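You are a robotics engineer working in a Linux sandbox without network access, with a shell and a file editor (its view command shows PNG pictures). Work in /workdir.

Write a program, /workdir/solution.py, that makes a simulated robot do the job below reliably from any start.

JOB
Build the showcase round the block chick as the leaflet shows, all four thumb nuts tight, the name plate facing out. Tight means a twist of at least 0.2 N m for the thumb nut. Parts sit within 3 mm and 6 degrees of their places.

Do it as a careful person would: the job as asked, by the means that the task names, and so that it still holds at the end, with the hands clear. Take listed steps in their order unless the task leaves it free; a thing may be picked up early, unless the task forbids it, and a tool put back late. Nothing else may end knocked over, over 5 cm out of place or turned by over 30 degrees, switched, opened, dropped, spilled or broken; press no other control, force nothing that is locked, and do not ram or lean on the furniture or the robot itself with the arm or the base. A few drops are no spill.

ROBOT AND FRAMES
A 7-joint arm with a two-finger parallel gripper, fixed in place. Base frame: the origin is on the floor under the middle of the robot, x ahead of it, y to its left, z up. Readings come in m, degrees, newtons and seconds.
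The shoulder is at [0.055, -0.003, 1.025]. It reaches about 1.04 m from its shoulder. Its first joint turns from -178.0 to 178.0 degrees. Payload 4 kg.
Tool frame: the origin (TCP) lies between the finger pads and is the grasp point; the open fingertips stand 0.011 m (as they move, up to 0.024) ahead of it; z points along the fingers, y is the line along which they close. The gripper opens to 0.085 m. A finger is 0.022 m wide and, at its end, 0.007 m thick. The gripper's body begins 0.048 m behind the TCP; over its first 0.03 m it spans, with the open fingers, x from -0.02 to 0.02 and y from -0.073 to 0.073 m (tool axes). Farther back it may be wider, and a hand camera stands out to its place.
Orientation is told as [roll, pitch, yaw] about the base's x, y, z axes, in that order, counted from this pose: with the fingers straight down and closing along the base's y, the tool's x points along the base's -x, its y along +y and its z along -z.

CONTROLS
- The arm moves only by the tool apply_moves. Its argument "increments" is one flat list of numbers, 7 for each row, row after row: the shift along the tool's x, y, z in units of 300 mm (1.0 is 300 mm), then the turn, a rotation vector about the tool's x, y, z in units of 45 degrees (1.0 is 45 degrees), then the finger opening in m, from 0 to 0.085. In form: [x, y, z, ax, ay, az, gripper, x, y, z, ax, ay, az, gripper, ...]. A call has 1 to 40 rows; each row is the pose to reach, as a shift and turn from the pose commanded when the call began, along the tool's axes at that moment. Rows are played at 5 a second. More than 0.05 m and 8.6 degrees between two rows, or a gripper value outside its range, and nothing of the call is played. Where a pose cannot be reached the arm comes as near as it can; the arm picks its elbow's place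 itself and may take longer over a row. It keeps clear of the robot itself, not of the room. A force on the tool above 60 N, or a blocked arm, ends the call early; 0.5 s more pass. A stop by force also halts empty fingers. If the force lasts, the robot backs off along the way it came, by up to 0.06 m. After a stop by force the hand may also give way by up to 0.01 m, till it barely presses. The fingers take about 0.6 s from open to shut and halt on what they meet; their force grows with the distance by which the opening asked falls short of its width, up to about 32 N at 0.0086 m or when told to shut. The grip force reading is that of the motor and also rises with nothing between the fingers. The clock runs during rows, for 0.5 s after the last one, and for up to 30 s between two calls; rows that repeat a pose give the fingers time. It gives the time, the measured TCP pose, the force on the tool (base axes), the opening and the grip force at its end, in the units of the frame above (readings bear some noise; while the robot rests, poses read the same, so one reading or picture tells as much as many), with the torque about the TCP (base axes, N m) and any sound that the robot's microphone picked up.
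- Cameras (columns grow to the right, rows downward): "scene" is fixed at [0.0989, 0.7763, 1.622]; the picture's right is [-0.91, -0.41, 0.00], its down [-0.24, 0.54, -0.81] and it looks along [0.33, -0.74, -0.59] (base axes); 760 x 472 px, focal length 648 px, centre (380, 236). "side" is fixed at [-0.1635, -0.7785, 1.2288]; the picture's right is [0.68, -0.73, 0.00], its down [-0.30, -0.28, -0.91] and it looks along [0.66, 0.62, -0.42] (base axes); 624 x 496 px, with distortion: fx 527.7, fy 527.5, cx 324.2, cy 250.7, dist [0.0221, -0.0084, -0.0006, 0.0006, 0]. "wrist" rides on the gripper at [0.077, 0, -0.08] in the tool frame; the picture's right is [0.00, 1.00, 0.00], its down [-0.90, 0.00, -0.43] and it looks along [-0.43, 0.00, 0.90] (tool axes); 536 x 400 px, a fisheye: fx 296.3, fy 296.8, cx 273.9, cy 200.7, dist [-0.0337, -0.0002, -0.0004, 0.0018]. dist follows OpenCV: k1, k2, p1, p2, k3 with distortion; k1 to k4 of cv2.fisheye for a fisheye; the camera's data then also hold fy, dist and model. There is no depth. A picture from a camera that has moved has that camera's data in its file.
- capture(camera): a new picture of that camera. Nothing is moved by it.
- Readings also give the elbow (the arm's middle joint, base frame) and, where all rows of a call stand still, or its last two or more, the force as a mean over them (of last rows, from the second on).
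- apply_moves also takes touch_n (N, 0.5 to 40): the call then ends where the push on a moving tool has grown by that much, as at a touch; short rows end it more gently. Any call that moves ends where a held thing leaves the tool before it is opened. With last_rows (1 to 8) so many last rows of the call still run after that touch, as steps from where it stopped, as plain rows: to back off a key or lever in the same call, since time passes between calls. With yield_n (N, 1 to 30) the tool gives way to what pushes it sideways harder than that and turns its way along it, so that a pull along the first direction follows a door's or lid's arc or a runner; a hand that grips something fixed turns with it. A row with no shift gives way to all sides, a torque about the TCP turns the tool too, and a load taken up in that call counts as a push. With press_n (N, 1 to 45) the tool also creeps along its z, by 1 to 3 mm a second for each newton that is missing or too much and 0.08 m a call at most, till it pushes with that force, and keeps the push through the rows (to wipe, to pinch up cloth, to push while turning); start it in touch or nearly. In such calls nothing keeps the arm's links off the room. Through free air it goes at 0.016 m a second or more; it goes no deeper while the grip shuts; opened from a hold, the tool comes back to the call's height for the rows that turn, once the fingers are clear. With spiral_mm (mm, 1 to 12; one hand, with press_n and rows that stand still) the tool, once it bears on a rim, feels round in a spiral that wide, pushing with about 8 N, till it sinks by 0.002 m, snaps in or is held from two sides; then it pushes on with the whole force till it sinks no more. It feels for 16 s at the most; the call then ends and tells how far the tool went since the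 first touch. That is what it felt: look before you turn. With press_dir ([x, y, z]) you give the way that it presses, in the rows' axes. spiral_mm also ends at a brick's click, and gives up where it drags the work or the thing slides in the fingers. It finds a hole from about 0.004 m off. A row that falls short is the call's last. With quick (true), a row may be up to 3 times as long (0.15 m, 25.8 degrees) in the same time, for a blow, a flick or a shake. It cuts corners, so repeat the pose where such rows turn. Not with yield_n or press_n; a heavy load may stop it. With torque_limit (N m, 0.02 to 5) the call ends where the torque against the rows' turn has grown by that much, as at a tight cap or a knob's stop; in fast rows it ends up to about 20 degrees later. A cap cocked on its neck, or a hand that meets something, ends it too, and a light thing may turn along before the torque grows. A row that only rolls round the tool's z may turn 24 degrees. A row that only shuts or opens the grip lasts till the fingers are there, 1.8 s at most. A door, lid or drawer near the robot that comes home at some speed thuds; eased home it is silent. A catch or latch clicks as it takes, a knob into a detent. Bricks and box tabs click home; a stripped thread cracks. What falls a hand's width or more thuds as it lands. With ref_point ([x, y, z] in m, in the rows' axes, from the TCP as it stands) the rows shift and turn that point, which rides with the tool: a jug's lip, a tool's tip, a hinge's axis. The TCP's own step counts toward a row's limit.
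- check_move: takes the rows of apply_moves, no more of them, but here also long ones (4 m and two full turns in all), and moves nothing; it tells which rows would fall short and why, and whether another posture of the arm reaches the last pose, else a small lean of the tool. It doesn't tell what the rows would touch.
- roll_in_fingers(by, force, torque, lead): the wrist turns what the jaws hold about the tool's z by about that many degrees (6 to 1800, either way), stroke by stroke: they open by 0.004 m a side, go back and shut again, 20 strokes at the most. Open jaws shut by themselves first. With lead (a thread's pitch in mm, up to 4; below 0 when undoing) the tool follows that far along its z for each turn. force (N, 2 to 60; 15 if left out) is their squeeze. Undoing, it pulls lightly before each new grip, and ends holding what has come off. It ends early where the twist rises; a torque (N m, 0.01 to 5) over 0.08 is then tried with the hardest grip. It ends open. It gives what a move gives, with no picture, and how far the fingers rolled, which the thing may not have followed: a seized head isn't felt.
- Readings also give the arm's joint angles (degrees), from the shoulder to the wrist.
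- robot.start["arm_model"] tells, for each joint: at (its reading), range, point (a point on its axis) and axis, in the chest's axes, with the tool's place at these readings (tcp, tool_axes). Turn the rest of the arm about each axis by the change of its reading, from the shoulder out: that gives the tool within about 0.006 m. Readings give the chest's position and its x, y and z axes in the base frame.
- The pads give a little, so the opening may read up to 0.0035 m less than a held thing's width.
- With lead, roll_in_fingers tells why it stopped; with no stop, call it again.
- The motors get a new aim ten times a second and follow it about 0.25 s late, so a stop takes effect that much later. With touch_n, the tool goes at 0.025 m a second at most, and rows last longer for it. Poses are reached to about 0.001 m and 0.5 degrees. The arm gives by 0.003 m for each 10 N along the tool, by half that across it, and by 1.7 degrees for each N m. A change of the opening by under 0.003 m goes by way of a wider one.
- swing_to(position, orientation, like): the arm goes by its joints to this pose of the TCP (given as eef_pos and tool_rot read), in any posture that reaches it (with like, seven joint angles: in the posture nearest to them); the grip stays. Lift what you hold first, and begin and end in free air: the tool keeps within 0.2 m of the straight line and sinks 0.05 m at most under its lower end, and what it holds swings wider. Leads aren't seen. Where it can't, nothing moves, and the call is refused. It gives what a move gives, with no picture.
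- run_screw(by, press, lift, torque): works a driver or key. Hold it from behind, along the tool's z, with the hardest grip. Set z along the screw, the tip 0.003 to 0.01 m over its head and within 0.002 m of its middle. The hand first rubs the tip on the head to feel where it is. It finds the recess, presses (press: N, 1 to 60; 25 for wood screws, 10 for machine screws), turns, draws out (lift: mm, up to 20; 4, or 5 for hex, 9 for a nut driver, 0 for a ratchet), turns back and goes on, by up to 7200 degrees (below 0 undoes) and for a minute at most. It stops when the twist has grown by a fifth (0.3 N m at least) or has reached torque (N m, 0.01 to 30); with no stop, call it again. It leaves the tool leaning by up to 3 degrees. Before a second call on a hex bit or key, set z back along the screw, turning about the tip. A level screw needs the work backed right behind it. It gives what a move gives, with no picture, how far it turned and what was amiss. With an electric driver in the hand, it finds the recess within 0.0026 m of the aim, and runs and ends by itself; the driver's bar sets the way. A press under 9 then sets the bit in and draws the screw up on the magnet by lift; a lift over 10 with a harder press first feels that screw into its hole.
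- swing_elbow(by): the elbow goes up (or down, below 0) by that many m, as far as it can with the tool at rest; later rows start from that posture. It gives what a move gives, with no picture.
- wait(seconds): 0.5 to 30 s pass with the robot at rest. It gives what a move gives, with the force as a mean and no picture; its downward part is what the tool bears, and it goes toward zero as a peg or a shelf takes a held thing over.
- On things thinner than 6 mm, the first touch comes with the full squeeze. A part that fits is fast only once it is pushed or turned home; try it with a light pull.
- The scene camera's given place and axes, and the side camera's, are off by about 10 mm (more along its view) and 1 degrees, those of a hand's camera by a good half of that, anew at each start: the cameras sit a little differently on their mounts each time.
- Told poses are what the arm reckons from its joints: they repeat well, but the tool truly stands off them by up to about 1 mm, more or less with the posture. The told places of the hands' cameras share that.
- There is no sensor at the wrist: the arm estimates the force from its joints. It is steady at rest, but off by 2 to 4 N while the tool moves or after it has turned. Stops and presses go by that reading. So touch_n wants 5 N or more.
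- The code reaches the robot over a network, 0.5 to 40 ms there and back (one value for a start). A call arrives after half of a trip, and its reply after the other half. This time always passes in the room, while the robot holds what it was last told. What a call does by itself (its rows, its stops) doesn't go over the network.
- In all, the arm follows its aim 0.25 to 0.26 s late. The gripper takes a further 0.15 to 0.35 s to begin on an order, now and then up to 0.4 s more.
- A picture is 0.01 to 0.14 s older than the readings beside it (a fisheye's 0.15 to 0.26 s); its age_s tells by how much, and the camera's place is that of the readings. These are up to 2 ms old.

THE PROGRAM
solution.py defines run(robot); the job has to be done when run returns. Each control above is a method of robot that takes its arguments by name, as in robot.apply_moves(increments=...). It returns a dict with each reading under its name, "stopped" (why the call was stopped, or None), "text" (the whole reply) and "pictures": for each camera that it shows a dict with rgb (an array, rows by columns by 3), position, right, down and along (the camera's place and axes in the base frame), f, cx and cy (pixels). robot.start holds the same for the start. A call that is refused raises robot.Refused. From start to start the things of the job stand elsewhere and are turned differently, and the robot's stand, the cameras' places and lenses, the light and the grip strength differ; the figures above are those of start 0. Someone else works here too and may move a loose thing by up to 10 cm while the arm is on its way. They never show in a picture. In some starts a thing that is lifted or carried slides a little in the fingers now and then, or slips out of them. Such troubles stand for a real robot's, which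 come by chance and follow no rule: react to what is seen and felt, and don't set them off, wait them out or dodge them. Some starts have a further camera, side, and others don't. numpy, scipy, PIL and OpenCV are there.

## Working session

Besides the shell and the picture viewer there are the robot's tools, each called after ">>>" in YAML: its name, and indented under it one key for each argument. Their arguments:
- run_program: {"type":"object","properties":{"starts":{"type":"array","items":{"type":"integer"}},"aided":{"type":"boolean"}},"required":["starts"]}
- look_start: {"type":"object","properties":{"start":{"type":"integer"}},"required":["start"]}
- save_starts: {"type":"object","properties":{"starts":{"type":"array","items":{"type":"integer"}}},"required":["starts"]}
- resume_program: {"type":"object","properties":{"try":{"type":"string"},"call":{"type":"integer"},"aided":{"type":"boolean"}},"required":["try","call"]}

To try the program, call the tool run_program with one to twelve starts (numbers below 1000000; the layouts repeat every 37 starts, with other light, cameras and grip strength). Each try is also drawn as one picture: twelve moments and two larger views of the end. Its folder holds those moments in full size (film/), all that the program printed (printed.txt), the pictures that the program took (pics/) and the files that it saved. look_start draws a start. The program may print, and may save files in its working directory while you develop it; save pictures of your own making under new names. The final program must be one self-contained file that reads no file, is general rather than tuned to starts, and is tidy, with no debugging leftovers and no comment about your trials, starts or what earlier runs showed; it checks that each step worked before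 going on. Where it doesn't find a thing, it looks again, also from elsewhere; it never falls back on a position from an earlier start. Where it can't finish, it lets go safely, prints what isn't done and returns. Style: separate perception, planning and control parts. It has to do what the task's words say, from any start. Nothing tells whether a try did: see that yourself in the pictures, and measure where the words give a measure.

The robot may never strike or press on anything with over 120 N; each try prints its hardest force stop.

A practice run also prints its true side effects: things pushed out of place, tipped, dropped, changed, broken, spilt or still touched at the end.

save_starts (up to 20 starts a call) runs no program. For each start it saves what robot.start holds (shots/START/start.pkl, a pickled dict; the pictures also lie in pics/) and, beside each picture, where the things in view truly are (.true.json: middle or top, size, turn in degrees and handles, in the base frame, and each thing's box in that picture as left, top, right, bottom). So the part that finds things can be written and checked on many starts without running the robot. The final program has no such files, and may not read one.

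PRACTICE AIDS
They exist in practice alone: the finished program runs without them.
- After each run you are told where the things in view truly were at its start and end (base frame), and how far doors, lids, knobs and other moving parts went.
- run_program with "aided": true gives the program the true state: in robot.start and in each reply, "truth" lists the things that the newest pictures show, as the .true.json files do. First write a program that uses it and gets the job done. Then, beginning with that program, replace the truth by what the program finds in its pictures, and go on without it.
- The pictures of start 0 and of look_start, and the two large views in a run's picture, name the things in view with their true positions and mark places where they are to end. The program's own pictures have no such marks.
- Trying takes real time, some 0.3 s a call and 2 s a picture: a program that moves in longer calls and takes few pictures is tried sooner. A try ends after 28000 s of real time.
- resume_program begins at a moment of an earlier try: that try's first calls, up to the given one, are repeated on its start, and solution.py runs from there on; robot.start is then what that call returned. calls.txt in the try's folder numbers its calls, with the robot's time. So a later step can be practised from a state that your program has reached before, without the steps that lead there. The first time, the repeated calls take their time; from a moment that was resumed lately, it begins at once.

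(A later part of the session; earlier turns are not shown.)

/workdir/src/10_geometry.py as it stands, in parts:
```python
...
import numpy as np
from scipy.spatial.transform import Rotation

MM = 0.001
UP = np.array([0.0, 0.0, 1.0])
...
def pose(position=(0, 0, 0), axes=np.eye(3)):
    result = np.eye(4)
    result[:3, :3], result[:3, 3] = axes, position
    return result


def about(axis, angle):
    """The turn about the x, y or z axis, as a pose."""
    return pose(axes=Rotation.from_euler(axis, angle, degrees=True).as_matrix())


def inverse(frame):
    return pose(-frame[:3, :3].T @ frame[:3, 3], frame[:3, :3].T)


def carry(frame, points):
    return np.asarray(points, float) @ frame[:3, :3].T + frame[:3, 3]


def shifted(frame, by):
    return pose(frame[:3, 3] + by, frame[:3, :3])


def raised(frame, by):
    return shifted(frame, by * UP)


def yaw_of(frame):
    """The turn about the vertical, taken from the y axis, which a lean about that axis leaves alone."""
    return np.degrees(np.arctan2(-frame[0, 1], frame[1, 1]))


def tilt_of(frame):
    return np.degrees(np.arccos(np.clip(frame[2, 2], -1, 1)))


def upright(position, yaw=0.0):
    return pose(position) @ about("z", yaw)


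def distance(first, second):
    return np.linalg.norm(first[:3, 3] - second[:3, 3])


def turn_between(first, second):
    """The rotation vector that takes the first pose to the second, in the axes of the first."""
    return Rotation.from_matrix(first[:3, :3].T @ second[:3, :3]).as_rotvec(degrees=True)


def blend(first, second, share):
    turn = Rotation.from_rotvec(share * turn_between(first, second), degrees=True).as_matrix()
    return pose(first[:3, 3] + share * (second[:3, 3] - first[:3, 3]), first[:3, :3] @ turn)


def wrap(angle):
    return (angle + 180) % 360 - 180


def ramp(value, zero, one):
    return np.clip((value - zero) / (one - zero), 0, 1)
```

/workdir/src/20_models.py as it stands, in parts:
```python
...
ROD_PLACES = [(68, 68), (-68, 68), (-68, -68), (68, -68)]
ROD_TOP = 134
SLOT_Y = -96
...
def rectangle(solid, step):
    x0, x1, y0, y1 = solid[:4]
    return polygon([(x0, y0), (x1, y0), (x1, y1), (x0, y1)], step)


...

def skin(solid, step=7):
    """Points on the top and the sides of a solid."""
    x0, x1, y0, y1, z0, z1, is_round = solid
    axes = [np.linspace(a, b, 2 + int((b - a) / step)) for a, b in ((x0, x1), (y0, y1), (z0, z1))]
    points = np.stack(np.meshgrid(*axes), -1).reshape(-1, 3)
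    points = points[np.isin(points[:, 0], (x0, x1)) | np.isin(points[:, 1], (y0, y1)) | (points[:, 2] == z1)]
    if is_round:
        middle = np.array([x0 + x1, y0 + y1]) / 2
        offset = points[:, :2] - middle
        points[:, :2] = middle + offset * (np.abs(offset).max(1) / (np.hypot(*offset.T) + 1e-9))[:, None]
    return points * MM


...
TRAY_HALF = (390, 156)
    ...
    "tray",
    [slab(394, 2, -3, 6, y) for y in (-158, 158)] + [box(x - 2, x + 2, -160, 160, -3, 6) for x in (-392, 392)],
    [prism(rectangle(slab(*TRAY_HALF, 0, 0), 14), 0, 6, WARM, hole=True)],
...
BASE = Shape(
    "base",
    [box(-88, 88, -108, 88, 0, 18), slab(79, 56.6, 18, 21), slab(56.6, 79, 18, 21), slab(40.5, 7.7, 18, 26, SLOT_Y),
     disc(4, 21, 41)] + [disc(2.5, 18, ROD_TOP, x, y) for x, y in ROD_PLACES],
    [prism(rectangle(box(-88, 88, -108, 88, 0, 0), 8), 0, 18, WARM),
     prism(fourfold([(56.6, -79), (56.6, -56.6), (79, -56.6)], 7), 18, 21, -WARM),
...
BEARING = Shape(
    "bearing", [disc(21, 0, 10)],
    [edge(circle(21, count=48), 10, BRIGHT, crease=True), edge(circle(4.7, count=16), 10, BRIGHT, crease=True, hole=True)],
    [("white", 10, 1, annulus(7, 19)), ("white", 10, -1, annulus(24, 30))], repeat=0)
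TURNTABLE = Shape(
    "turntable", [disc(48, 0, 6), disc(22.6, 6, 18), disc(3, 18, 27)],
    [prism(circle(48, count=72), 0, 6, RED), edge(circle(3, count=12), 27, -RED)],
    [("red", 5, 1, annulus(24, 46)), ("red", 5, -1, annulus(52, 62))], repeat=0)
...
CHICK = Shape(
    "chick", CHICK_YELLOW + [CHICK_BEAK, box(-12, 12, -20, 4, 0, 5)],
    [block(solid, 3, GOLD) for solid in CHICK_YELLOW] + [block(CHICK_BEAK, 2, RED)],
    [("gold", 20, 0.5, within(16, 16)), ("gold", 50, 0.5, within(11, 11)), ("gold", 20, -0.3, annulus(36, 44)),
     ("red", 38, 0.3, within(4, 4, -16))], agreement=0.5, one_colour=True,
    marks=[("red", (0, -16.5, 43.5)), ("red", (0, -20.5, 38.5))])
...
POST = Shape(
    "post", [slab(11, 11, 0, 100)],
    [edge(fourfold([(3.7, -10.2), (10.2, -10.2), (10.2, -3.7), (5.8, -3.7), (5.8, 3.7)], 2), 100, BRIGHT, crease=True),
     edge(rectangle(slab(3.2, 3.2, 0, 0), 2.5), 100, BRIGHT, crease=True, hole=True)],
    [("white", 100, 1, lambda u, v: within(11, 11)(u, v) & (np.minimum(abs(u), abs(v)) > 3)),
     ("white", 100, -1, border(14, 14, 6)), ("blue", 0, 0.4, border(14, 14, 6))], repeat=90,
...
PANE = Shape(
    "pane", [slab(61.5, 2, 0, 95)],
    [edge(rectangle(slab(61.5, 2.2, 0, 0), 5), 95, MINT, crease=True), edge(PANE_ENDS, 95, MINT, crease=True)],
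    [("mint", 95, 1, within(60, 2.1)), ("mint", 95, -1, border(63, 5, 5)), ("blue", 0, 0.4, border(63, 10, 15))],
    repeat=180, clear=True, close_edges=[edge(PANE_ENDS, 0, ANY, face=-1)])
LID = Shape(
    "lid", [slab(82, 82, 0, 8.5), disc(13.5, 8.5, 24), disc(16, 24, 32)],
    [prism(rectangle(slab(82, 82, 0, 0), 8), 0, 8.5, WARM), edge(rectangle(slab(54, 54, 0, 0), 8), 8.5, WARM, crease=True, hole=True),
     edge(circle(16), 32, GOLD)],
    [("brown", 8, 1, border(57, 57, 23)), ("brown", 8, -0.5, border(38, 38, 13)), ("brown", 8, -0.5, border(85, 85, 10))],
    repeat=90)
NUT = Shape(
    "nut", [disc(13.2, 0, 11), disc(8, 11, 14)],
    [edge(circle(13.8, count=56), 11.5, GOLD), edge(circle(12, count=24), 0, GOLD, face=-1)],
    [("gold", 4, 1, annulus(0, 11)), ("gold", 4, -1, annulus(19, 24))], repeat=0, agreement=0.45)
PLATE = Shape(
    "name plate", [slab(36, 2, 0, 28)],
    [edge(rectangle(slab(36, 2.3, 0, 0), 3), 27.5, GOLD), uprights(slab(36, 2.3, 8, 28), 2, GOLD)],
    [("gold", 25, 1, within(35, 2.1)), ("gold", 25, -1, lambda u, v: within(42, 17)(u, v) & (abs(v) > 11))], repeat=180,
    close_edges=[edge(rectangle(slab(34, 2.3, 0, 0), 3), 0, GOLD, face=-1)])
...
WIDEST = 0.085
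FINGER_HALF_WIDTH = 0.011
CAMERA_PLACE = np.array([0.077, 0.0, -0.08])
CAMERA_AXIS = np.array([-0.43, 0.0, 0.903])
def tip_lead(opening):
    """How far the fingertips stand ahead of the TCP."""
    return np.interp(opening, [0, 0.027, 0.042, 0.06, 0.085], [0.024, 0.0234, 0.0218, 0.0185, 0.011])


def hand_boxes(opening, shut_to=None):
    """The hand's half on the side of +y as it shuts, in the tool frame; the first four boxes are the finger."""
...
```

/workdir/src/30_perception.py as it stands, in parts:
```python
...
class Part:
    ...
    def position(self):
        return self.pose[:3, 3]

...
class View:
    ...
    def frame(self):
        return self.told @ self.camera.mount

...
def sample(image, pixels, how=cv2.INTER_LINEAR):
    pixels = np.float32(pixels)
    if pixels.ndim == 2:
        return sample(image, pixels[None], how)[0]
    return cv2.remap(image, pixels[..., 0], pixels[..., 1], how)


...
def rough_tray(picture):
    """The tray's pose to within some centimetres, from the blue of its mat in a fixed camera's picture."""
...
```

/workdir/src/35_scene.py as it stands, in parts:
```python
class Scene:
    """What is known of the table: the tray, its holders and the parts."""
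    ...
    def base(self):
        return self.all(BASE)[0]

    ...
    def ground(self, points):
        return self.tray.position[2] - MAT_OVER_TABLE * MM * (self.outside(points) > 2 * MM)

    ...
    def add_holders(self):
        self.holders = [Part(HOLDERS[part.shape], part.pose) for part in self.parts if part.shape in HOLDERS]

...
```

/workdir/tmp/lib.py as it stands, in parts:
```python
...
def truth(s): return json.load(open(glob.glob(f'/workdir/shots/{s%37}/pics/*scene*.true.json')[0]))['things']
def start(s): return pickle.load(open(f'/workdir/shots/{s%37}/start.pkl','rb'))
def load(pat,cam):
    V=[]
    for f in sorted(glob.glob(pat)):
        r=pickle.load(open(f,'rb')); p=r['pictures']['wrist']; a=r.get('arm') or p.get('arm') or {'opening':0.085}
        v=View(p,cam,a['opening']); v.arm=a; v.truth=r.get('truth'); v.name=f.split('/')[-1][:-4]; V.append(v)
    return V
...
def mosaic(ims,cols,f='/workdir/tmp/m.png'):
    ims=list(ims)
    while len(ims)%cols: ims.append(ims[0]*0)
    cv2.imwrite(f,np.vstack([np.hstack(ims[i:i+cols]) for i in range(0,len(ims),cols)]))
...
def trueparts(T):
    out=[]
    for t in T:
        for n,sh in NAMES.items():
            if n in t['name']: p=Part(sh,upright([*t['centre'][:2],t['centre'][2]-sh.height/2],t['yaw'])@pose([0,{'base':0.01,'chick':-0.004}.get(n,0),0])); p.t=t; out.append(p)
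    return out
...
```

View /workdir/start0/pics/000_scene.png

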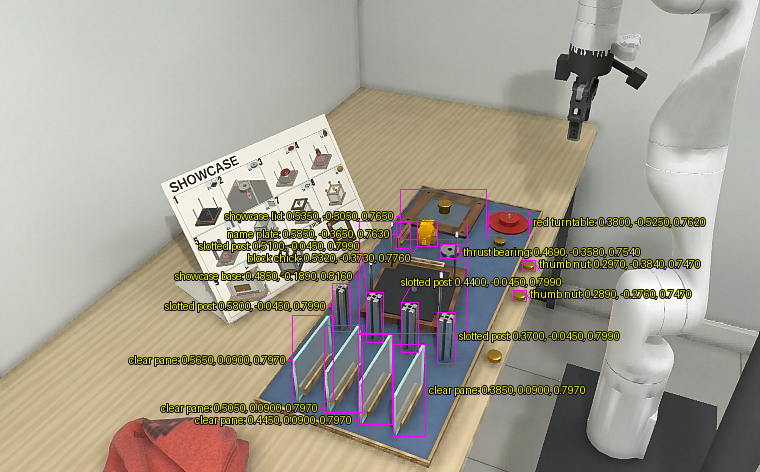

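```bash
cd /workdir; sed -n '/^def campose/,$p' runs/006_start36/solution.py | tail -n +5; echo ------; sed -n '/^def campose/,$p' runs/008_start2/solution.py | tail -n +5; echo -----; sed -n '/^def campose/,$p' runs/007_start36/solution.py | tail -n +5; cat runs/007_start36/printed.txt | cut -c1-260 | tail -30
```

```text
def run(robot):
    a=Arm(robot); C=np.array([0.515,-0.015]); k=[0]; t0=time.time()
    def snap(n): k[0]+=1; return a.snap(f's{k[0]:02d}_{n}')
    def find(name,near):
        r=snap('see'); T=[t for t in r['truth'] if name in t['name']]
        t=min(T,key=lambda t:np.linalg.norm(np.array(t['centre'][:2])-near)); c=np.array(t['centre'][:2]); return c
    def tip(p,R,L):
        p=np.array(p); log=[]
        for i in range(5):
            e=a.p+a.R[:,2]*L-p-R[:,2]*L; er=np.degrees(np.linalg.norm(Rot.from_matrix(a.R@R.T).as_rotvec())); log.append((round(float(np.linalg.norm(e)*1000),2),round(float(er),2)))
            if np.linalg.norm(e)<0.00025 and er<0.25: break
            if er<0.25: a.go(a.p-e,a.R,hold=1)
            else: a.go(p,R,hold=1)
        return log
    def over(xy,yaw,z,g=None):
        a.go([a.p[0],a.p[1],0.99],hold=0); a.go([*xy,0.99],down(yaw),g=g,hold=0); a.go([*xy,z],down(yaw))
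    def job(name,xy,yaw,z,w,to,yaw2,rise,entry,L,off=(0,0)):
        over(xy,yaw,z+0.06,w+0.02); xy=find(name,xy)+off
        a.go([*xy,z],down(yaw),step=0.015); tip([*xy,z],down(yaw),L)
        a.grip(0.0); a.say(name+' shut'); snap(name+'_held0')
        loc=a.R.T@(np.array([*xy,z-L])-a.p); print('   loc',np.round(loc*1000,2))
        a.go([*xy,z+0.03],step=0.01)
        over(to,yaw2,z+rise+entry+0.004); print('   ',tip([*to,z+rise+entry+0.004],down(yaw2),L)); snap(name+'_above')
        rows=a.rows([([a.p[0],a.p[1],z+rise+entry-0.004],a.R)],0.002); 
        a.play(rows,touch_n=6)
        if not a.last['stopped']: a.go([a.p[0],a.p[1],z+rise-0.004],step=0.005,touch_n=8,hold=0)
        a.say('  down want %.4f'%(z+rise))
        if a.p[2]>z+rise+0.004:
            a.play([(a.p,a.R,a.g)]*2,press_n=8,spiral_mm=2); a.say('  spiral')
            if a.p[2]>z+rise+0.003: a.go([a.p[0],a.p[1],z+rise-0.004],step=0.005,touch_n=8,hold=0); a.say('  down')
        snap(name+'_in'); a.grip(w+0.012)
        a.go(a.p+[0,0,0.06],step=0.02); r=snap(name+'_done')
        print('   ',[(t['centre'],t['yaw'],t['tilt']) for t in r['truth'] if (name in t['name'] and np.linalg.norm(np.array(t['centre'][:2])-to)<0.03) or 'base' in t['name']],round(time.time()-t0))
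    a.swing([0.45,0,1.02],down(180))
    job('bearing',[0.363,0.05],90,0.773,0.042,C,90,0.021,0.02,0.024)
    job('turntable',[0.38,-0.325],180,0.7785,0.045,C,180,0.031,0.01,0.03)
    job('chick',[0.484,-0.165],180,0.809,0.025,C,180,0.049,0.009,0.06,off=np.array([-0.004,0]))
    for x,c in zip((0.37,0.44,0.51,0.58),((1,-1),(1,1),(-1,-1),(-1,1))):
        job('post',[x,0.155],180,0.841,0.022,C+np.array(c)*0.068,180,0.018,0.116,0.092)
    for x,c,yaw in zip((0.385,0.445,0.505,0.565),((1,0),(-1,0),(0,-1),(0,1)),(270,270,180,180)):
        job('pane',[x,0.29],270,0.844,0.004,C+np.array(c)*0.068,yaw,0.021,0.097,0.095)
    job('lid',[0.535,-0.305],180,0.787,0.032,C,180,0.118,0.016,0.038)
    over([0.288,-0.285],180,0.82,0.05); xy=find('nut',[0.288,-0.285]); a.exact([*xy,0.7655],step=0.01); a.grip(0); a.say('nut'); snap('nut_held')
    over(C+[-0.068,-0.068],180,0.915); tip([*(C-0.068),0.915],down(180),0.025); snap('nut_above')
------
def rough_tray(pic):
    g=np.arange(-1.1,1.1,0.005); X,Y=np.meshgrid(g,g); P=np.stack([X,Y,0*X+0.749],-1)
    q=(P-pic['position'])@np.array([pic['right'],pic['down'],pic['along']]).T
    uv=(q[...,:2]/np.maximum(q[...,2:],1e-3)*pic['f']+[pic['cx'],pic['cy']]).astype(np.float32)
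    im=cv2.remap(cv2.GaussianBlur(np.ascontiguousarray(pic['rgb']),(0,0),1),uv[...,0],uv[...,1],cv2.INTER_LINEAR).astype(float); s=im.sum(2)+30
    m=((im[...,2]-im[...,0])/s>0.09)&((im[...,2]-im[...,1])/s>0.03)
    pts=P[m][:,:2]; best=None
    for a in np.arange(0,180,1.5):
        u=np.array([np.cos(np.radians(a)),np.sin(np.radians(a))]); v=np.array([-u[1],u[0]])
        H=np.histogram2d(pts@u,pts@v,bins=320,range=[[-1.6,1.6]]*2)[0].astype(np.float32)
        B=cv2.GaussianBlur(cv2.boxFilter(H,-1,(31,79),normalize=False),(0,0),1.5); i,j=np.unravel_index(B.argmax(),B.shape)
        if best is None or B.max()>best[0]: best=(B.max(),u*(i*0.01-1.595)+v*(j*0.01-1.595),a)
    _,c,a=best
    if np.array([-np.sin(np.radians(a)),np.cos(np.radians(a))])@c<0: a-=180
    return c,a
def run(robot):
    t0=time.time(); a=Arm(robot); c,yaw=rough_tray(robot.start['pictures']['scene'])
    u=np.array([np.cos(np.radians(yaw)),np.sin(np.radians(yaw))]); v=np.array([-u[1],u[0]])
    S_=[(-0.3,0.06,-90,0,1.07),(-0.1,0.06,-90,0,1.07),(0.1,0.06,-90,0,1.07),(0.3,0.06,-90,0,1.07),
        (0.2,-0.12,-20,0,1.06),(0.0,-0.12,-20,20,1.06),(-0.2,-0.08,0,-20,1.05),(-0.3,-0.15,-20,0,1.05),(0.1,-0.05,180,0,1.06),(0.2,0.0,180,-20,1.04)]
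    k=0
    for du,dv,h,lean,z in S_:
        for pull in np.arange(0,0.3,0.02):
            R=down(yaw+h,lean); xy=c+u*du+v*dv; xy=xy-pull*xy/np.linalg.norm(xy); p=np.array([*xy,z])-R@CAM; q,d=ik(p,R)
            if d<0.72: break
        if abs(q[6])>168: R=down(yaw+h+(25 if q[6]<0 else -25),lean); p=np.array([*xy,z])-R@CAM
        try: a.swing(p,R)
        except robot.Refused as e: print('refused',k,e); continue
        a.go(p,R,hold=0); r=robot.capture(camera='wrist'); pic=r['pictures']['wrist']; pic['arm']={k_:a.last[k_] for k_ in('eef_pos','tool_rot','opening','joint angles')}
        pickle.dump({'pictures':{'wrist':pic}},open(f'v{k:02d}.pkl','wb')); k+=1
    print('T',a.last['time_s'],round(time.time()-t0),time.strftime('%H:%M:%S'))
-----
def run(robot):
    if 'eef_pos' not in robot.start: robot.start=robot.wait(seconds=0.5)
    a=Arm(robot); a.g=0.0; t0=time.time()
    def tr(r): return [(t['name'][-4:],t['centre'],t['yaw'],t['tilt']) for t in r['truth'] if 'nut' in t['name'] or 'lid' in t['name'] or 'base' in t['name']]
    a.play(a.rows([(a.p-[0,0,0.02],a.R)],0.002),touch_n=6); a.say('touch'); print(tr(a.snap('n0')))
    for i in range(5):
        r=a.take(robot.roll_in_fingers(by=720,force=15,torque=0.3,lead=1.0)); print(' | '.join(l for l in r['text'].split('\n') if not l.startswith(('chest','elbow'))),round(time.time()-t0))
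        print(tr(a.snap(f'n{i+1}')))
        if r['stopped'] and 'twist' in r['stopped']: break
    a.g=0.04; a.go(a.p+[0,0,0.07],g=0.05); a.snap('n9')
touch 408.0 [0.4465, -0.0829, 0.9063] [0.1, 0.0, 179.9] F [0.0, 0.2, 0.4] T [0.01, -0.04, 0.03] o 0.0264 30.6 stopped in row 7: the force on the tool changed by as much as was asked; the commanded pose now lies on the row's line, as far along as the tool got {
[('base', [0.505, -0.015, 0.816], -90.0, 0), (' lid', [0.516, -0.016, 0.883], -90.0, 0), (' nut', [0.604, 0.108, 0.756], 14.0, 0), (' nut', [0.447, -0.083, 0.888], 154.0, 0)]
time_s: 458.7 | eef_pos: [0.4479, -0.0829, 0.9049] | tool_rot: [0.3, 0.4, 0.0] | contact_force: [-2.6, -4.0, -1.8] | mean force: [-2.32, -4.56, -1.7] | wrist_torque: [0.54, -0.43, -0.11] | opening: 0.0403 | grasp_force: 0.1 | joint angles: [30.4, 32.4, 63.0, 1
[('base', [0.505, -0.015, 0.816], -90.0, 0), (' lid', [0.516, -0.016, 0.883], -90.0, 0), (' nut', [0.604, 0.108, 0.756], 14.0, 0), (' nut', [0.447, -0.083, 0.886], 154.0, 0)]
time_s: 517.7 | eef_pos: [0.4468, -0.083, 0.9025] | tool_rot: [0.9, 0.3, 0.0] | contact_force: [-2.9, -4.8, -0.6] | mean force: [-2.83, -4.75, -0.94] | wrist_torque: [0.72, -0.42, -0.05] | opening: 0.0391 | grasp_force: 0.0 | joint angles: [29.3, 32.1, 61.9, 1
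[('base', [0.505, -0.015, 0.816], -90.0, 0), (' lid', [0.516, -0.016, 0.883], -90.0, 0), (' nut', [0.604, 0.108, 0.756], 14.0, 0), (' nut', [0.447, -0.083, 0.884], 155.0, 0)]
time_s: 576.6 | eef_pos: [0.4476, -0.0833, 0.9004] | tool_rot: [1.4, 0.4, 0.0] | contact_force: [-3.9, -5.6, -1.3] | mean force: [-3.89, -5.56, -1.56] | wrist_torque: [0.85, -0.56, 0.03] | opening: 0.0391 | grasp_force: 0.2 | joint angles: [28.3, 32.3, 61.0, 1
[('base', [0.505, -0.015, 0.816], -90.0, 0), (' lid', [0.516, -0.016, 0.883], -90.0, 0), (' nut', [0.604, 0.108, 0.756], 14.0, 0), (' nut', [0.447, -0.083, 0.882], 155.0, 0)]
time_s: 588.8 | eef_pos: [0.448, -0.0836, 0.9005] | tool_rot: [1.0, 1.5, -29.2] | contact_force: [-4.7, -6.8, -0.6] | mean force: [-4.73, -6.97, -0.56] | wrist_torque: [0.9, -0.79, 0.02] | opening: 0.0391 | grasp_force: 0.1 | joint angles: [31.4, 36.4, 68.5, 1
[('base', [0.505, -0.015, 0.816], -90.0, 0), (' lid', [0.516, -0.016, 0.883], -90.0, 0), (' nut', [0.604, 0.108, 0.756], 14.0, 0), (' nut', [0.447, -0.083, 0.882], 127.0, 0)]
```

```bash
cd /workdir; cat runs/006_start36/printed.txt | cut -c1-200 | grep -n -i -E "post|pane|lid" | head -50; python3 -c "
import pickle
r=pickle.load(open('shots/0/start.pkl','rb'))
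print(r.keys()); print(r['text'][:1500])
print(r['arm_model'])
"
```

```text
16:post shut 108.1 [0.3693, 0.1558, 0.8409] [0.2, 0.1, 180.0] F [1.5, 0.4, -0.8] T [0.0, 0.34, -0.04] o 0.022 30.6  {'mean force': [1.74, 0.68, -0.75]}
21:post shut 140.3 [0.4404, 0.1549, 0.8415] [-0.1, 0.0, 180.0] F [0.5, 0.7, -1.3] T [-0.14, -0.05, 0.03] o 0.022 31.2  {'mean force': [0.16, 0.72, -1.27]}
26:post shut 170.7 [0.51, 0.1552, 0.8409] [0.1, 0.1, 180.0] F [-0.3, 0.4, 0.1] T [0.11, -0.02, -0.04] o 0.022 31.1  {'mean force': [-0.28, 0.67, 0.22]}
31:post shut 204.1 [0.5795, 0.155, 0.8415] [0.0, -0.1, 180.0] F [2.6, 1.7, -2.2] T [-0.36, 0.52, -0.1] o 0.022 31.1  {'mean force': [2.66, 1.78, -2.28]}
36:pane shut 236.8 [0.3848, 0.2909, 0.8437] [0.1, -0.3, -90.2] F [-0.6, -1.2, 0.4] T [0.08, -0.08, 0.04] o 0.004 26.9  {'mean force': [-0.59, -1.39, 0.53]}
41:pane shut 270.0 [0.4451, 0.2901, 0.8441] [0.0, 0.2, -89.9] F [0.6, -0.4, 0.8] T [0.21, 0.1, -0.12] o 0.004 26.8  {'mean force': [0.5, -0.33, 1.1]}
46:pane shut 303.7 [0.5056, 0.2896, 0.8442] [-0.2, 0.0, -90.0] F [2.3, 0.5, -0.4] T [-0.23, 0.46, -0.12] o 0.004 27.3  {'mean force': [2.41, 0.42, -0.48]}
51:pane shut 336.3 [0.5648, 0.2899, 0.8438] [0.0, -0.5, -89.8] F [-2.2, -1.5, -2.0] T [0.38, -0.25, 0.07] o 0.004 27.6  {'mean force': [-2.21, -1.69, -1.92]}
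56:lid shut 369.2 [0.5347, -0.3047, 0.7874] [0.1, 0.0, 179.9] F [-0.6, 0.5, 0.8] T [0.28, 0.14, 0.11] o 0.0335 30.7  {'mean force': [-0.17, 0.59, -1.17]}
dict_keys(['stopped', 'text', 'time_s', 'eef_pos', 'tool_rot', 'contact_force', 'wrist_torque', 'opening', 'grasp_force', 'joint angles', 'elbow', 'chest position', 'chest axes', 'pictures', 'arm_model'])
time_s: 0.0
eef_pos: [0.2418, -0.3674, 1.1002]
tool_rot: [0.0, 0.0, 0.1]
contact_force: [0.0, 0.0, 0.0]
wrist_torque: [0.0, 0.0, 0.0]
opening: 0.0851
grasp_force: 0.1
joint angles: [-61.7, 13.2, 2.9, 81.3, -0.7, 85.5, -115.4]
elbow: [0.101, -0.0869, 1.4339]
chest position: [0.0, 0.0, 1.0248]
chest axes: [[1.0, 0.0004, 0.0], [-0.0004, 1.0, 0.0], [0.0, 0.0, 1.0]]
{'at': [-61.67, 13.2, 2.92, 81.31, -0.66, 85.49, -115.39], 'range': [[-175.0, 175.0], [-126.0, 126.0], [-175.0, 175.0], [2.0, 145.0], [-175.0, 175.0], [-117.0, 117.0], [-175.0, 175.0]], 'point': [[0.06, 0.0, -0.1284], [0.0553, -0.0025, 0.0], [0.0725, -0.0479, 0.2048], [0.101, -0.0874, 0.4096], [0.196, -0.2723, 0.3932], [0.2416, -0.3676, 0.3849], [0.2417, -0.3676, 0.2174]], 'axis': [[0.0, 0.0, 1.0], [0.8802, 0.4746, 0.0], [-0.1084, 0.201, -0.9736], [0.9026, 0.4304, -0.0116], [-0.4283, 0.9002, 0.0783], [0.903, 0.4296, -0.0002], [0.0001, 0.0003, 1.0]], 'slides': [False, False, False, False, False, False, False], 'tcp': [0.2417, -0.3676, 0.0754], 'tool_axes': [[-1.0, -0.001, 0.0001], [-0.001, 1.0, -0.0003], [-0.0001, -0.0003, -1.0]]}
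```

```bash
cd /workdir; cat > tmp/t9.py <<'E'
exec(open('tmp/lib.py').read())
from collections import Counter
C=Counter()
for s in range(37):
    T=truth(s); C.update(t['name'] for t in T)
print(C)
def truetray(s):
    T=truth(s); P=np.array([t['centre'][:2] for t in T if 'pane' in t['name']]); r=rough_tray(start(s)['pictures']['scene']); yaw=round(yaw_of(r)/45)*45
    c=P.mean(0); return upright([*c,0.749],yaw)
for s in range(37):
    T=truth(s); tr=truetray(s); 
    if s<3: print([(t['name'],(carry(inverse(tr),t['centre'])*1000).round(0)) for t in T if any(k in t['name'] for k in('post','pane','plate','lid'))])
    print(s,len(T),tr[:2,3],round(yaw_of(tr)),[(t['name'][-5:],(carry(inverse(tr),t['centre'])*1000+[-305,0,0]).round(0).tolist(),t['tilt']) for t in T if t['tilt'] or 'base' in t['name']], round(wrap([t for t in T if 'base' in t['name']][0]['yaw']-yaw_of(tr))))
E
OMP_NUM_THREADS=1 python3 tmp/t9.py
```

```text
Counter({'slotted post': 148, 'clear pane': 148, 'thumb nut': 74, 'showcase base': 37, 'thrust bearing': 37, 'red turntable': 37, 'block chick': 37, 'showcase lid': 37, 'name plate': 37})
[('showcase lid', array([595.,  60.,  16.])), ('slotted post', array([ 135., -105.,   50.])), ('clear pane', array([ -0., -90.,  48.])), ('slotted post', array([135., -35.,  50.])), ('clear pane', array([ -0., -30.,  48.])), ('slotted post', array([135.,  35.,  50.])), ('clear pane', array([ 0., 30., 48.])), ('slotted post', array([135., 105.,  50.])), ('clear pane', array([ 0., 90., 48.])), ('name plate', array([455., 110.,  14.]))]
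0 16 [0.47 0.09] -90 [(' base', [-26.0, 10.0, 67.0], 0)] 97
[('showcase lid', array([595.,  60.,  16.])), ('slotted post', array([ 135., -105.,   50.])), ('clear pane', array([  0., -91.,  48.])), ('slotted post', array([135., -35.,  50.])), ('clear pane', array([  0., -30.,  48.])), ('slotted post', array([135.,  35.,  50.])), ('clear pane', array([ 0., 30., 48.])), ('slotted post', array([135., 105.,  50.])), ('clear pane', array([ 0., 91., 48.])), ('name plate', array([455., 110.,  14.]))]
1 16 [0.34 0.54] -45 [(' base', [0.0, 30.0, 67.0], 0)] 0
[('showcase lid', array([595.,  60.,  16.])), ('slotted post', array([ 135., -105.,   50.])), ('clear pane', array([ -0., -90.,  48.])), ('slotted post', array([135., -35.,  50.])), ('clear pane', array([  0., -30.,  48.])), ('slotted post', array([135.,  35.,  50.])), ('clear pane', array([ 0., 30., 48.])), ('slotted post', array([135., 105.,  50.])), ('clear pane', array([ 0., 90., 48.])), ('name plate', array([455., 110.,  14.]))]
2 16 [0.47 0.19] -90 [(' base', [-20.0, 24.0, 67.0], 0), ('b nut', [-406.0, -88.0, 1.0], 32)] -169
3 16 [0.17 0.58] -45 [(' base', [-0.0, 30.0, 67.0], 0)] 0
4 16 [0.27 0.47] -45 [(' base', [-9.0, 37.0, 67.0], 0)] -175
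5 16 [0.24 0.58] -45 [(' base', [-27.0, 31.0, 67.0], 0)] -179
6 16 [0.34 0.54] -45 [(' base', [0.0, 30.0, 67.0], 0)] 0
7 16 [0.27 0.54] -45 [(' base', [0.0, 30.0, 67.0], 0)] 0
8 16 [0.24 0.58] -45 [(' base', [0.0, 30.0, 67.0], 0), ('b nut', [-72.0, 170.0, 1.0], 32)] 0
9 16 [0.31 0.58] -45 [(' base', [-0.0, 30.0, 67.0], 0)] 0
10 16 [0.47 0.29] -90 [(' base', [0.0, 30.0, 67.0], 0)] 0
11 16 [0.17 0.58] -45 [(' base', [-0.0, 30.0, 67.0], 0), ('b nut', [73.0, -170.0, 1.0], 33)] 0
12 16 [0.34 0.54] -45 [(' base', [0.0, 30.0, 67.0], 0)] 0
13 16 [0.31 0.58] -45 [(' base', [3.0, 24.0, 67.0], 0)] -177
14 16 [0.27 0.54] -45 [(' base', [-34.0, 66.0, 68.0], 1), ('b nut', [-32.0, -172.0, 1.0], 30)] -89
15 16 [0.34 0.47] -45 [(' base', [-0.0, 30.0, 67.0], 0), ('chick', [-23.0, -179.0, 22.0], 10)] 0
16 16 [0.31 0.43] -45 [(' base', [0.0, 29.0, 67.0], 0)] 0
17 16 [0.47 0.24] -90 [(' base', [-30.0, 27.0, 67.0], 0)] -101
18 16 [0.47 0.19] -90 [(' base', [0.0, 30.0, 67.0], 0)] 0
19 16 [0.27 0.54] -45 [(' base', [0.0, 30.0, 67.0], 0)] 0
20 16 [0.24 0.51] -45 [(' base', [0.0, 30.0, 67.0], 0)] 0
21 16 [0.24 0.51] -45 [(' base', [0.0, 30.0, 67.0], 0)] 0
22 16 [0.47 0.14] -90 [(' base', [0.0, 30.0, 67.0], 0)] 0
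23 16 [0.27 0.54] -45 [(' base', [0.0, 30.0, 67.0], 0)] 0
24 16 [0.2  0.54] -45 [(' base', [0.0, 29.0, 67.0], 0), ('b nut', [133.0, -173.0, 1.0], 29)] 0
25 16 [0.34 0.54] -45 [(' base', [0.0, 30.0, 67.0], 0), ('b nut', [63.0, -170.0, 1.0], 34)] 0
26 16 [0.2  0.54] -45 [(' base', [-25.0, 21.0, 67.0], 0)] 179
27 16 [0.34 0.47] -45 [(' base', [-0.0, 30.0, 67.0], 0)] 0
28 16 [0.22 0.58] -45 [(' base', [-0.0, 30.0, 67.0], 0)] 0
29 16 [0.31 0.51] -45 [(' base', [-0.0, 30.0, 67.0], 0), ('chick', [237.0, -180.0, 17.0], 37)] 0
30 16 [0.47 0.14] -90 [(' base', [0.0, 30.0, 67.0], 0), ('b nut', [-185.0, -171.0, 1.0], 33), ('b nut', [-48.0, -171.0, 1.0], 30)] 0
31 16 [0.31 0.58] -45 [(' base', [-0.0, 30.0, 67.0], 0)] 0
32 16 [0.24 0.58] -45 [(' base', [-20.0, 48.0, 68.0], 1)] 103
33 16 [0.24 0.65] -45 [(' base', [-24.0, 56.0, 67.0], 0)] 89
34 16 [0.47 0.24] -90 [(' base', [0.0, 30.0, 67.0], 0)] 0
35 16 [0.23 0.57] -45 [(' base', [-53.0, 37.0, 67.0], 0)] -178
36 16 [0.47 0.29] -90 [(' base', [0.0, 30.0, 67.0], 0)] 0
```

```bash
cd /workdir; cat > src/40_planning.py <<'E'


# ======================================================================== planning

SHOULDER = np.array([0.06, 0.0, 1.0248])
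UPPER_ARM, FOREARM, WRIST_TO_TCP = 0.4208, 0.3145, 0.3095
DOWN = about("y", 180)
STAND_OFF = 0.06
HEADROOM = 0.015
LEAFLET_FOOT, LEAFLET_SLOPE = 0.185, 60  # the space behind the tray in which the leaflet may stand
LEANS = (0, 10, -10, 20, -20, 30, -30, 40, -40)
ALL_ROUND = range(0, 360, 15)


def tool_pose(position, heading, lean=0):
    """The hand points down, with its camera opposite to the heading; it leans away from the camera's side."""
    return upright(position, heading) @ DOWN @ about("y", lean)


def backed(tool, by):
    return shifted(tool, -by * tool[:3, 2])


def wrist_of(tool):
    return backed(tool, WRIST_TO_TCP)[:3, 3] - SHOULDER


def azimuth_of(tool):
    x, y, _ = wrist_of(tool)
    return np.degrees(np.arctan2(y, x))


def roll_of(tool):
    """About the angle that the last joint has at this pose."""
    return wrap(yaw_of(tool) - azimuth_of(tool) + 180)


def in_reach(tool):
    wrist = wrist_of(tool)
    span, azimuth = np.linalg.norm(wrist), np.arctan2(wrist[1], wrist[0])
    if not 0.26 < span < 0.728:
        return False
    rise = np.arcsin(wrist[2] / span) - np.arccos((span ** 2 + FOREARM ** 2 - UPPER_ARM ** 2) / (2 * span * FOREARM))
    forearm = np.array([np.cos(rise) * np.cos(azimuth), np.cos(rise) * np.sin(azimuth), np.sin(rise)])
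    return forearm @ tool[:3, 2] > np.cos(np.radians(114))


def viewpoint(target, heading, lean, height):
    """A pose in reach from which the camera looks at the target, or as near to it as can be."""
    for pull in np.arange(0, 0.3, 0.01):
        tool = tool_pose(target, heading, lean)
        sight = tool[:3, :3] @ CAMERA_AXIS
        tool = shifted(tool, sight * height / sight[2] - tool[:3, :3] @ CAMERA_PLACE)
        outward = wrist_of(tool) * (1, 1, 0)
        tool = shifted(tool, -pull * outward / np.linalg.norm(outward))
        excess = roll_of(tool) - np.clip(roll_of(tool), -155, 155)
        if in_reach(tool) and abs(excess) < 5:
            break
        heading -= excess
    return tool


def steps(start, goal, length=0.045, angle=8.0):
    count = int(np.ceil(max(distance(start, goal) / length, np.linalg.norm(turn_between(start, goal)) / angle, 1e-6)))
    return [blend(start, goal, (k + 1) / count) for k in range(count)]


def swung(frame, angle, centre):
    """The pose turned about the vertical through a point."""
    return upright(centre, angle) @ shifted(frame, -centre)


class Grip:
    """How a shape may be held: the width between the pads, the fingertips' height over its underside (mm),
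    and the choices of the hand's heading, its lean about the closing line, and its offset sideways."""

    def __init__(self, shape, width, tips, headings, leans=LEANS, offsets=(0,)):
        self.width, self.tips = width * MM, tips * MM
        self.depth = max(8 * MM, (shape.height - self.tips) / 2)
        self.headings = headings
        self.styles = sorted((0.06 * abs(lean) + 0.15 * abs(offset) + 0.15 * (18 - play), lean, offset * MM,
                              min(WIDEST, self.width + play * MM))
                             for lean in leans for offset in offsets for play in (18, 9))

    def grasp(self, heading, lean, offset):
        """The tool's pose in the part's frame."""
        angle = np.radians(lean)
        height = self.tips + FINGER_HALF_WIDTH * abs(np.sin(angle)) + self.depth * np.cos(angle)
        return backed(about("z", heading) @ tool_pose((offset, 0, height), 0, lean), tip_lead(self.width) - self.depth)


GRIPS = {
    BEARING: Grip(BEARING, 41, 2.5, ALL_ROUND, offsets=(0, 5, -5)),
    TURNTABLE: Grip(TURNTABLE, 45.5, 8.2, ALL_ROUND, LEANS[:7]),
    CHICK: Grip(CHICK, 24.5, 35.5, (90, 270)),
    POST: Grip(POST, 22, 68, (0, 90, 180, 270)),
    PANE: Grip(PANE, 4, 69, (0, 180), LEANS[:5]),
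    LID: Grip(LID, 33, 15, ALL_ROUND, LEANS[:5]),
    NUT: Grip(NUT, 26.4, 3, ALL_ROUND, offsets=(0, 4, -4, 7, -7)),
    PLATE: Grip(PLATE, 72, 10, (90,), range(0, -31, -5), (0, 4, -4, 7, -7))}


class Seat:
    """A place on the base: the part's pose there (mm, degrees), and how far over it the part begins to enter."""

    def __init__(self, x, y, z, depth, yaw=0):
        self.local, self.depth, self.part = upright(np.array([x, y, z]) * MM, yaw), depth * MM, None


class Room:
    """Where the hand can be, among all things but the one that it is after."""

    def __init__(self, scene, but=None):
        self.scene = scene
        self.points = np.vstack([carry(thing.pose, thing.shape.skin) for thing in scene.things
                                 if thing is not but and not thing.held])
        self.ceiling = max(self.points[:, 2].max(), scene.tray.position[2] + ROD_TOP * MM) + HEADROOM
        self.costs = {}

    @staticmethod
    def corners(tool, boxes):
        local = np.stack([boxes[:, (x, y, z)] * (1, side, 1)
                          for x in (0, 1) for y in (2, 3) for z in (4, 5) for side in (-1, 1)], 1)
        return carry(tool, local)

    def over(self, tool, load=np.zeros((0, 3))):
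        """The pose, raised till the hand and its load (points in the tool frame) pass over everything."""
        lowest = min(self.corners(tool, hand_boxes(0))[..., 2].min(), carry(tool, load)[:, 2].min(initial=np.inf))
        return raised(tool, max(0, self.ceiling - lowest))

    def crowding(self, tool, opening, width):
        """0 with ample room round the hand; infinite where it would touch something."""
        boxes = hand_boxes(opening, width)
        corners = self.corners(tool, boxes)
        points = carry(inverse(tool), self.points[self.points[:, 2] > corners[..., 2].min() - MM])
        points[:, 1] = abs(points[:, 1])
        points = points[(abs(points[:, 0]) < 0.12) & (points[:, 1] < 0.095) & (points[:, 2] < 0.04), None]
        gaps = np.linalg.norm(np.maximum(np.maximum(boxes[:, ::2] - points, points - boxes[:, 1::2]), 0), axis=2)
        gaps, heights = gaps.min(0, initial=1), (corners[..., 2] - self.scene.ground(corners)).min(1)
        fingers, body = gaps[:2].min(), min(gaps[2:].min(), heights[2:].min())
        if min(fingers, body / 2, heights.min()) < MM:
            return np.inf
        _, behind, height = carry(inverse(self.scene.tray.pose), corners[3:].reshape(-1, 3)).T
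        intrusion = np.max(behind - LEAFLET_FOOT - height / np.tan(np.radians(LEAFLET_SLOPE)))
        return 4 * (ramp(fingers, 7 * MM, MM) ** 2 + ramp(body, 16 * MM, 2 * MM) ** 2 + (max(0, intrusion + 0.01) / 0.03) ** 2)

    def cost(self, tool, opening, width, load, rise=0):
        """The cost of taking or leaving a load at this pose, which it also has to reach at a height of rise."""
        key = (np.round(tool, 5) + 0.0).tobytes(), opening
        if key not in self.costs:
            near = backed(tool, STAND_OFF)
            stations = tool, near, self.over(near), self.over(raised(tool, rise), load)
            if abs(roll_of(tool)) < 172 and all(in_reach(station) for station in stations):
                self.costs[key] = self.crowding(tool, opening, width) + 2 * ramp(abs(roll_of(tool)), 145, 172)
            else:
                self.costs[key] = np.inf
        return self.costs[key]

    def route(self, start, roll, goal, load):
        """Rows up from the start, across over everything, and down to the goal; roll is the last joint's angle."""
        first, last = self.over(start, load), self.over(goal, load)
        turn = roll_of(goal) - roll + wrap(azimuth_of(goal) - azimuth_of(start))
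        turn += wrap(yaw_of(goal) - yaw_of(start) - turn)
        unturned = swung(last, -turn, last[:3, 3])
        angle = np.hypot(turn, np.linalg.norm(turn_between(first, unturned)))
        count = int(max(distance(first, last) / 0.044, angle / 8)) + 1
        across = [blend(first, unturned, (k + 1) / count) for k in range(count)]
        across = [self.over(swung(tool, turn * (k + 1) / count, tool[:3, 3]), load) for k, tool in enumerate(across)]
        up = steps(start, first) + [first] if distance(start, first) > MM else []
        return up + across + ([last] + steps(last, goal) if distance(last, goal) > MM else [])

    def free_spots(self, part):
        """Places on the mat where the part can stand with room all round, the nearest first."""
        u, v = np.meshgrid(*(np.arange(-half + 45, half - 44, 15) * MM for half in TRAY_HALF))
        spots = carry(self.scene.tray.pose, np.stack([u.ravel(), v.ravel(), 0 * u.ravel()], 1))
        room = cKDTree(self.points[:, :2]).query(spots[:, :2])[0] - part.shape.radius
        worth = np.minimum(room, 0.05) - 0.05 * np.linalg.norm(spots - part.position, axis=1)
        return [spots[k] for k in np.argsort(-worth) if room[k] > 0.01 and in_reach(tool_pose(spots[k] + 0.03 * UP, 0))][:3]


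def load_of(shape, grasp):
    """The corners of a held shape, in the tool frame."""
    solids = shape.solids
    return carry(inverse(grasp), np.vstack([solids[:, (x, y, z)] for x in (0, 1) for y in (2, 3) for z in (4, 5)]))


def turns_of(shape):
    """The turns about its upright axis that leave a part the same."""
    return [about("z", angle) for angle in (range(0, 360, shape.repeat) if shape.repeat and shape is not PLATE else
                                            ALL_ROUND if not shape.repeat else (0,))]


def best_placing(room, shape, grasp, targets, roll):
    """Of the targets, rows (pose, rise), the cheapest to leave the part at: its cost, its number and the turn."""
    grip, load, best = GRIPS[shape], load_of(shape, grasp), (np.inf, None, None)
    for number, (place, rise) in enumerate(targets):
        for turn in turns_of(shape):
            tool = place @ turn @ grasp
            cost = room.cost(tool, min(WIDEST, grip.width + 0.012), grip.width, load, rise) + abs(roll_of(tool) - roll) / 300
            if shape is NUT and rise:
                cost += abs(roll_of(tool) - 140) / 100
            if cost < best[0]:
                best = cost, number, turn
    return best


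def best_grasp(room, part, targets, roll, upright_only=False):
    """The cheapest way to take the part to one of the targets: its cost, the grasp and the opening."""
    grip, best = GRIPS[part.shape], (np.inf, None, None)
    for price, lean, offset, opening in grip.styles:
        if price >= best[0] or (upright_only and lean):
            continue
        options = []
        for heading in grip.headings:
            grasp = grip.grasp(heading, lean, offset)
            tool = part.pose @ grasp
            cost = room.cost(tool, opening, grip.width, load_of(part.shape, grasp)) + abs(roll_of(tool) - roll) / 300
            options.append((price + cost + 0.02 * tilt_of(tool @ DOWN), roll_of(tool), grasp))
        for cost, roll_there, grasp in sorted(options, key=lambda option: option[0])[:4]:
            if cost < best[0]:
                cost += best_placing(room, part.shape, grasp, targets, roll_there)[0]
                best = min(best, (cost, grasp, opening), key=lambda option: option[0])
    return best
E
sed -i 's/^from scipy.spatial.transform import Rotation/from scipy.spatial import cKDTree\nfrom scipy.spatial.transform import Rotation/; ' src/10_geometry.py
sed -i 's/def skin(solid, step=7)/def skin(solid, step=4)/; s/slab(394, 2, -3, 6, y)/slab(394, 2, -9, 7, y)/; s/box(x - 2, x + 2, -160, 160, -3, 6)/box(x - 2, x + 2, -160, 160, -9, 7)/' src/20_models.py
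cat > tmp/t10.py <<'E'
exec(open('tmp/lib.py').read())
def truescene(s):
    T=truth(s); P=np.array([t['centre'][:2] for t in T if 'pane' in t['name']]); r=rough_tray(start(s)['pictures']['scene']); yaw=round(yaw_of(r)/45)*45
    sc=Scene(upright([*P.mean(0),0.749],yaw)@pose([0.305,0,0])); sc.parts=trueparts(T)
    for p in sc.parts:
        if p.shape is not BASE: p.pose=upright([*p.position[:2],sc.ground(p.position)],yaw_of(p.pose))
        else: p.pose[2,3]=0.749
    sc.add_holders(); return sc
def seats():
    return [(BEARING,[Seat(0,0,21.5,19.5)]),(TURNTABLE,[Seat(0,0,32,9.5)]),(CHICK,[Seat(0,0,50,8.5)]),(POST,[Seat(x,y,18,116) for x,y in ROD_PLACES]),
      (PANE,[Seat(x,y,22,96,0 if y else 90) for x,y in((68,0),(-68,0),(0,68),(0,-68))]),(LID,[Seat(0,0,118,16)]),(NUT,[Seat(x,y,132,2) for x,y in ROD_PLACES]),(PLATE,[Seat(0,SLOT_Y,18,8)])]
def lean_of(g): return round(np.degrees(np.arctan2(g[2,0],-g[2,2])))
if __name__=='__main__':
  for s in [int(a) for a in sys.argv[1:]] or range(37):
    sc=truescene(s); roll=0; out=''; t0=time.process_time()
    for sh,S in seats():
        for p in sorted(sc.all(sh),key=lambda p:np.linalg.norm(p.position[:2])):
            room=Room(sc,p); free=[x for x in S if x.part is None]; T=[(sc.base.pose@x.local,x.depth+0.03) for x in free]
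            c,g,o=best_grasp(room,p,T,roll,sh is NUT); tag=''
            if c>4 and sh in(NUT,CHICK,BEARING):
                T2=[(upright(q,y),0) for q in room.free_spots(p) for y in ((0,) if not sh.repeat else range(0,360,45))]
                c2,g2,o2=best_grasp(room,p,T2,roll)
                if c2+1<c:
                    _,n,turn=best_placing(room,sh,g2,T2,roll); p.pose=T2[n][0]@turn; tag=f'R{c2:.1f}/{lean_of(g2)}>'
                    room=Room(sc,p); c,g,o=best_grasp(room,p,T,roll,sh is NUT)
            if g is None: out+=f' {sh.name[-5:]}:{tag}FAIL'; n,turn=0,np.eye(4)
            else:
                cp,n,turn=best_placing(room,sh,g,T,roll_of(p.pose@g)); roll=roll_of(T[n][0]@turn@g)
                if c>2.2 or lean_of(g) or tag: out+=f' {sh.name[-5:]}:{tag}{c:.1f}({cp:.1f})/{lean_of(g)}'+('n' if o<GRIPS[sh].width+0.01 else '')
            p.pose=T[n][0]@turn; free[n].part=p; p.placed=True
    print(s,round(time.process_time()-t0),out,flush=True)
E
OMP_NUM_THREADS=1 timeout 550 python3 tmp/t10.py
```

```text
0 1  plate:3.4(0.4)/-25
1 1  chick:2.4(2.4)/0 post:1.5(0.6)/10 post:1.5(0.7)/10 pane:FAIL lid:1.7(0.1)/20 plate:FAIL
2 1  plate:5.9(2.9)/-25
3 4  chick:2.9(0.6)/0 nut:R2.0/-20>0.0(0.0)/0 plate:FAIL
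4 1  plate:FAIL
5 1  pane:1.3(0.3)/10 plate:FAIL
6 1  post:1.5(0.6)/10 post:1.5(0.7)/10 pane:FAIL lid:1.7(0.1)/20 plate:FAIL
7 1  lid:0.9(0.1)/10 plate:FAIL
8 6  pane:1.3(0.3)/10 nut:FAIL plate:FAIL
9 1  chick:1.3(0.2)/10 post:1.5(0.7)/10 post:1.5(0.7)/10 pane:FAIL lid:0.9(0.1)/10 plate:FAIL
10 2  chick:1.6(0.4)/10 nut:3.5(0.1)/0 plate:FAIL
11 1  nut:2.5(0.4)/0 plate:FAIL
12 5  post:1.5(0.6)/10 post:1.5(0.7)/10 pane:FAIL lid:1.7(0.1)/20 nut:R2.3/-20>0.7(0.3)/0 plate:FAIL
13 1  chick:FAIL post:1.6(0.7)/10 pane:FAIL lid:0.9(0.1)/10 plate:FAIL
14 2  chick:3.4(0.2)/-20 post:1.6(0.7)/10 lid:0.9(0.1)/10 plate:4.7(0.9)/-25
15 4  post:1.6(0.7)/10 lid:1.7(0.1)/20 nut:R2.3/-20>0.7(0.4)/0 plate:FAIL
16 9  lid:0.9(0.1)/10 nut:R3.8/-30>0.5(0.5)/0 nut:R4.2/20>0.1(0.1)/0 plate:FAIL
17 1  plate:8.4(0.7)/-30
18 6  nut:R2.0/-20>0.6(0.3)/0 plate:FAIL
19 4  chick:2.5(0.6)/0 lid:0.9(0.1)/10 nut:R2.0/-20>0.3(0.1)/0 plate:FAIL
20 4  nut:FAIL plate:FAIL
21 1  chick:2.9(0.6)/0 plate:FAIL
22 1  nut:R0.9/-10>0.5(0.5)/0 plate:FAIL
23 1  chick:R3.4/40>1.9(0.5)/0 lid:0.9(0.1)/10 plate:FAIL
24 1  chick:1.4(0.3)/-10 plate:FAIL
25 1  post:1.5(0.6)/10 post:1.5(0.7)/10 pane:FAIL lid:1.7(0.1)/20 nut:2.8(0.4)/0 plate:FAIL
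26 1  plate:7.9(3.4)/-15
27 1  post:1.6(0.7)/10 lid:1.7(0.1)/20 plate:FAIL
28 1  pane:1.3(0.3)/10 plate:FAIL
29 5  lid:0.9(0.1)/10 nut:3.6(1.0)/0 nut:R2.2/-20>0.7(0.3)/0 plate:FAIL
30 2  nut:R2.0/-10>0.5(0.5)/0 plate:FAIL
31 1  post:1.5(0.7)/10 post:1.5(0.7)/10 pane:FAIL lid:0.9(0.1)/10 plate:FAIL
32 1  pane:1.1(0.2)/10 plate:4.7(0.5)/-25
33 5  post:2.3(0.7)/0 post:2.0(0.6)/10 post:3.9(0.6)/40 pane:1.3(0.3)/10 pane:FAIL lid:0.9(0.1)/10 nut:R1.9/-20>2.5(0.2)/0 plate:5.1(0.4)/-25
34 6  nut:R2.6/-10>0.5(0.5)/0 nut:R2.0/-20>0.7(0.3)/0 plate:FAIL
35 4  chick:2.4(0.5)/0 pane:1.3(0.3)/10 nut:R1.7/-20>0.6(0.6)/0 nut:R0.9/-10>0.9(0.0)/0 plate:FAIL
36 9  nut:R4.0/-30>0.7(0.4)/0 plate:FAIL
```

```bash
cd /workdir; cat > tmp/t11.py <<'E'
exec(open('tmp/lib.py').read())
# ortho side views of the hand in start pictures, looking as nearly along the tool's y as possible
C=[]
for s in range(37):
    r=start(s); tool=pose(r['eef_pos'],Rotation.from_euler('xyz',r['tool_rot'],degrees=True).as_matrix())@DOWN
    for k,p in r['pictures'].items():
        if k=='wrist': continue
        e=carry(inverse(tool),p['position'])-[0,0,-0.09]; d=np.linalg.norm(e); C.append((d/p['f']*1000/(abs(e[1])/d)**4,s,k,tool,p,e))
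C.sort(key=lambda c:c[0]); ims=[]
for c,s,k,tool,p,e in C[:3]:
    x,z=np.meshgrid(np.arange(-110,130,0.5),np.arange(-220,40,0.5)); P=carry(tool,np.stack([x,0*x,z],-1)*MM)
    L=(P-p['position'])@np.array([p['right'],p['down'],p['along']]).T; uv=L[...,:2]/L[...,2:]*p['f']+(p['cx'],p['cy'])
    im=sample(np.ascontiguousarray(p['rgb']),uv,cv2.INTER_CUBIC)[:,:,::-1]; im=(255*(im/255.)**0.5).astype(np.uint8).copy()
    for b in hand_boxes(0.085)*1000: cv2.rectangle(im,(int((b[0]+110)*2),int((b[4]+220)*2)),(int((b[1]+110)*2),int((b[5]+220)*2)),(0,0,255),1)
    print(s,k,e); ims.append(im)
mosaic(ims,3)
E
OMP_NUM_THREADS=1 python3 tmp/t11.py
```

```text
12 side [-0.07 -0.55 -0.01]
20 side [ 0.01 -0.58 -0.12]
11 side [ 0.14 -0.56 -0.11]
```

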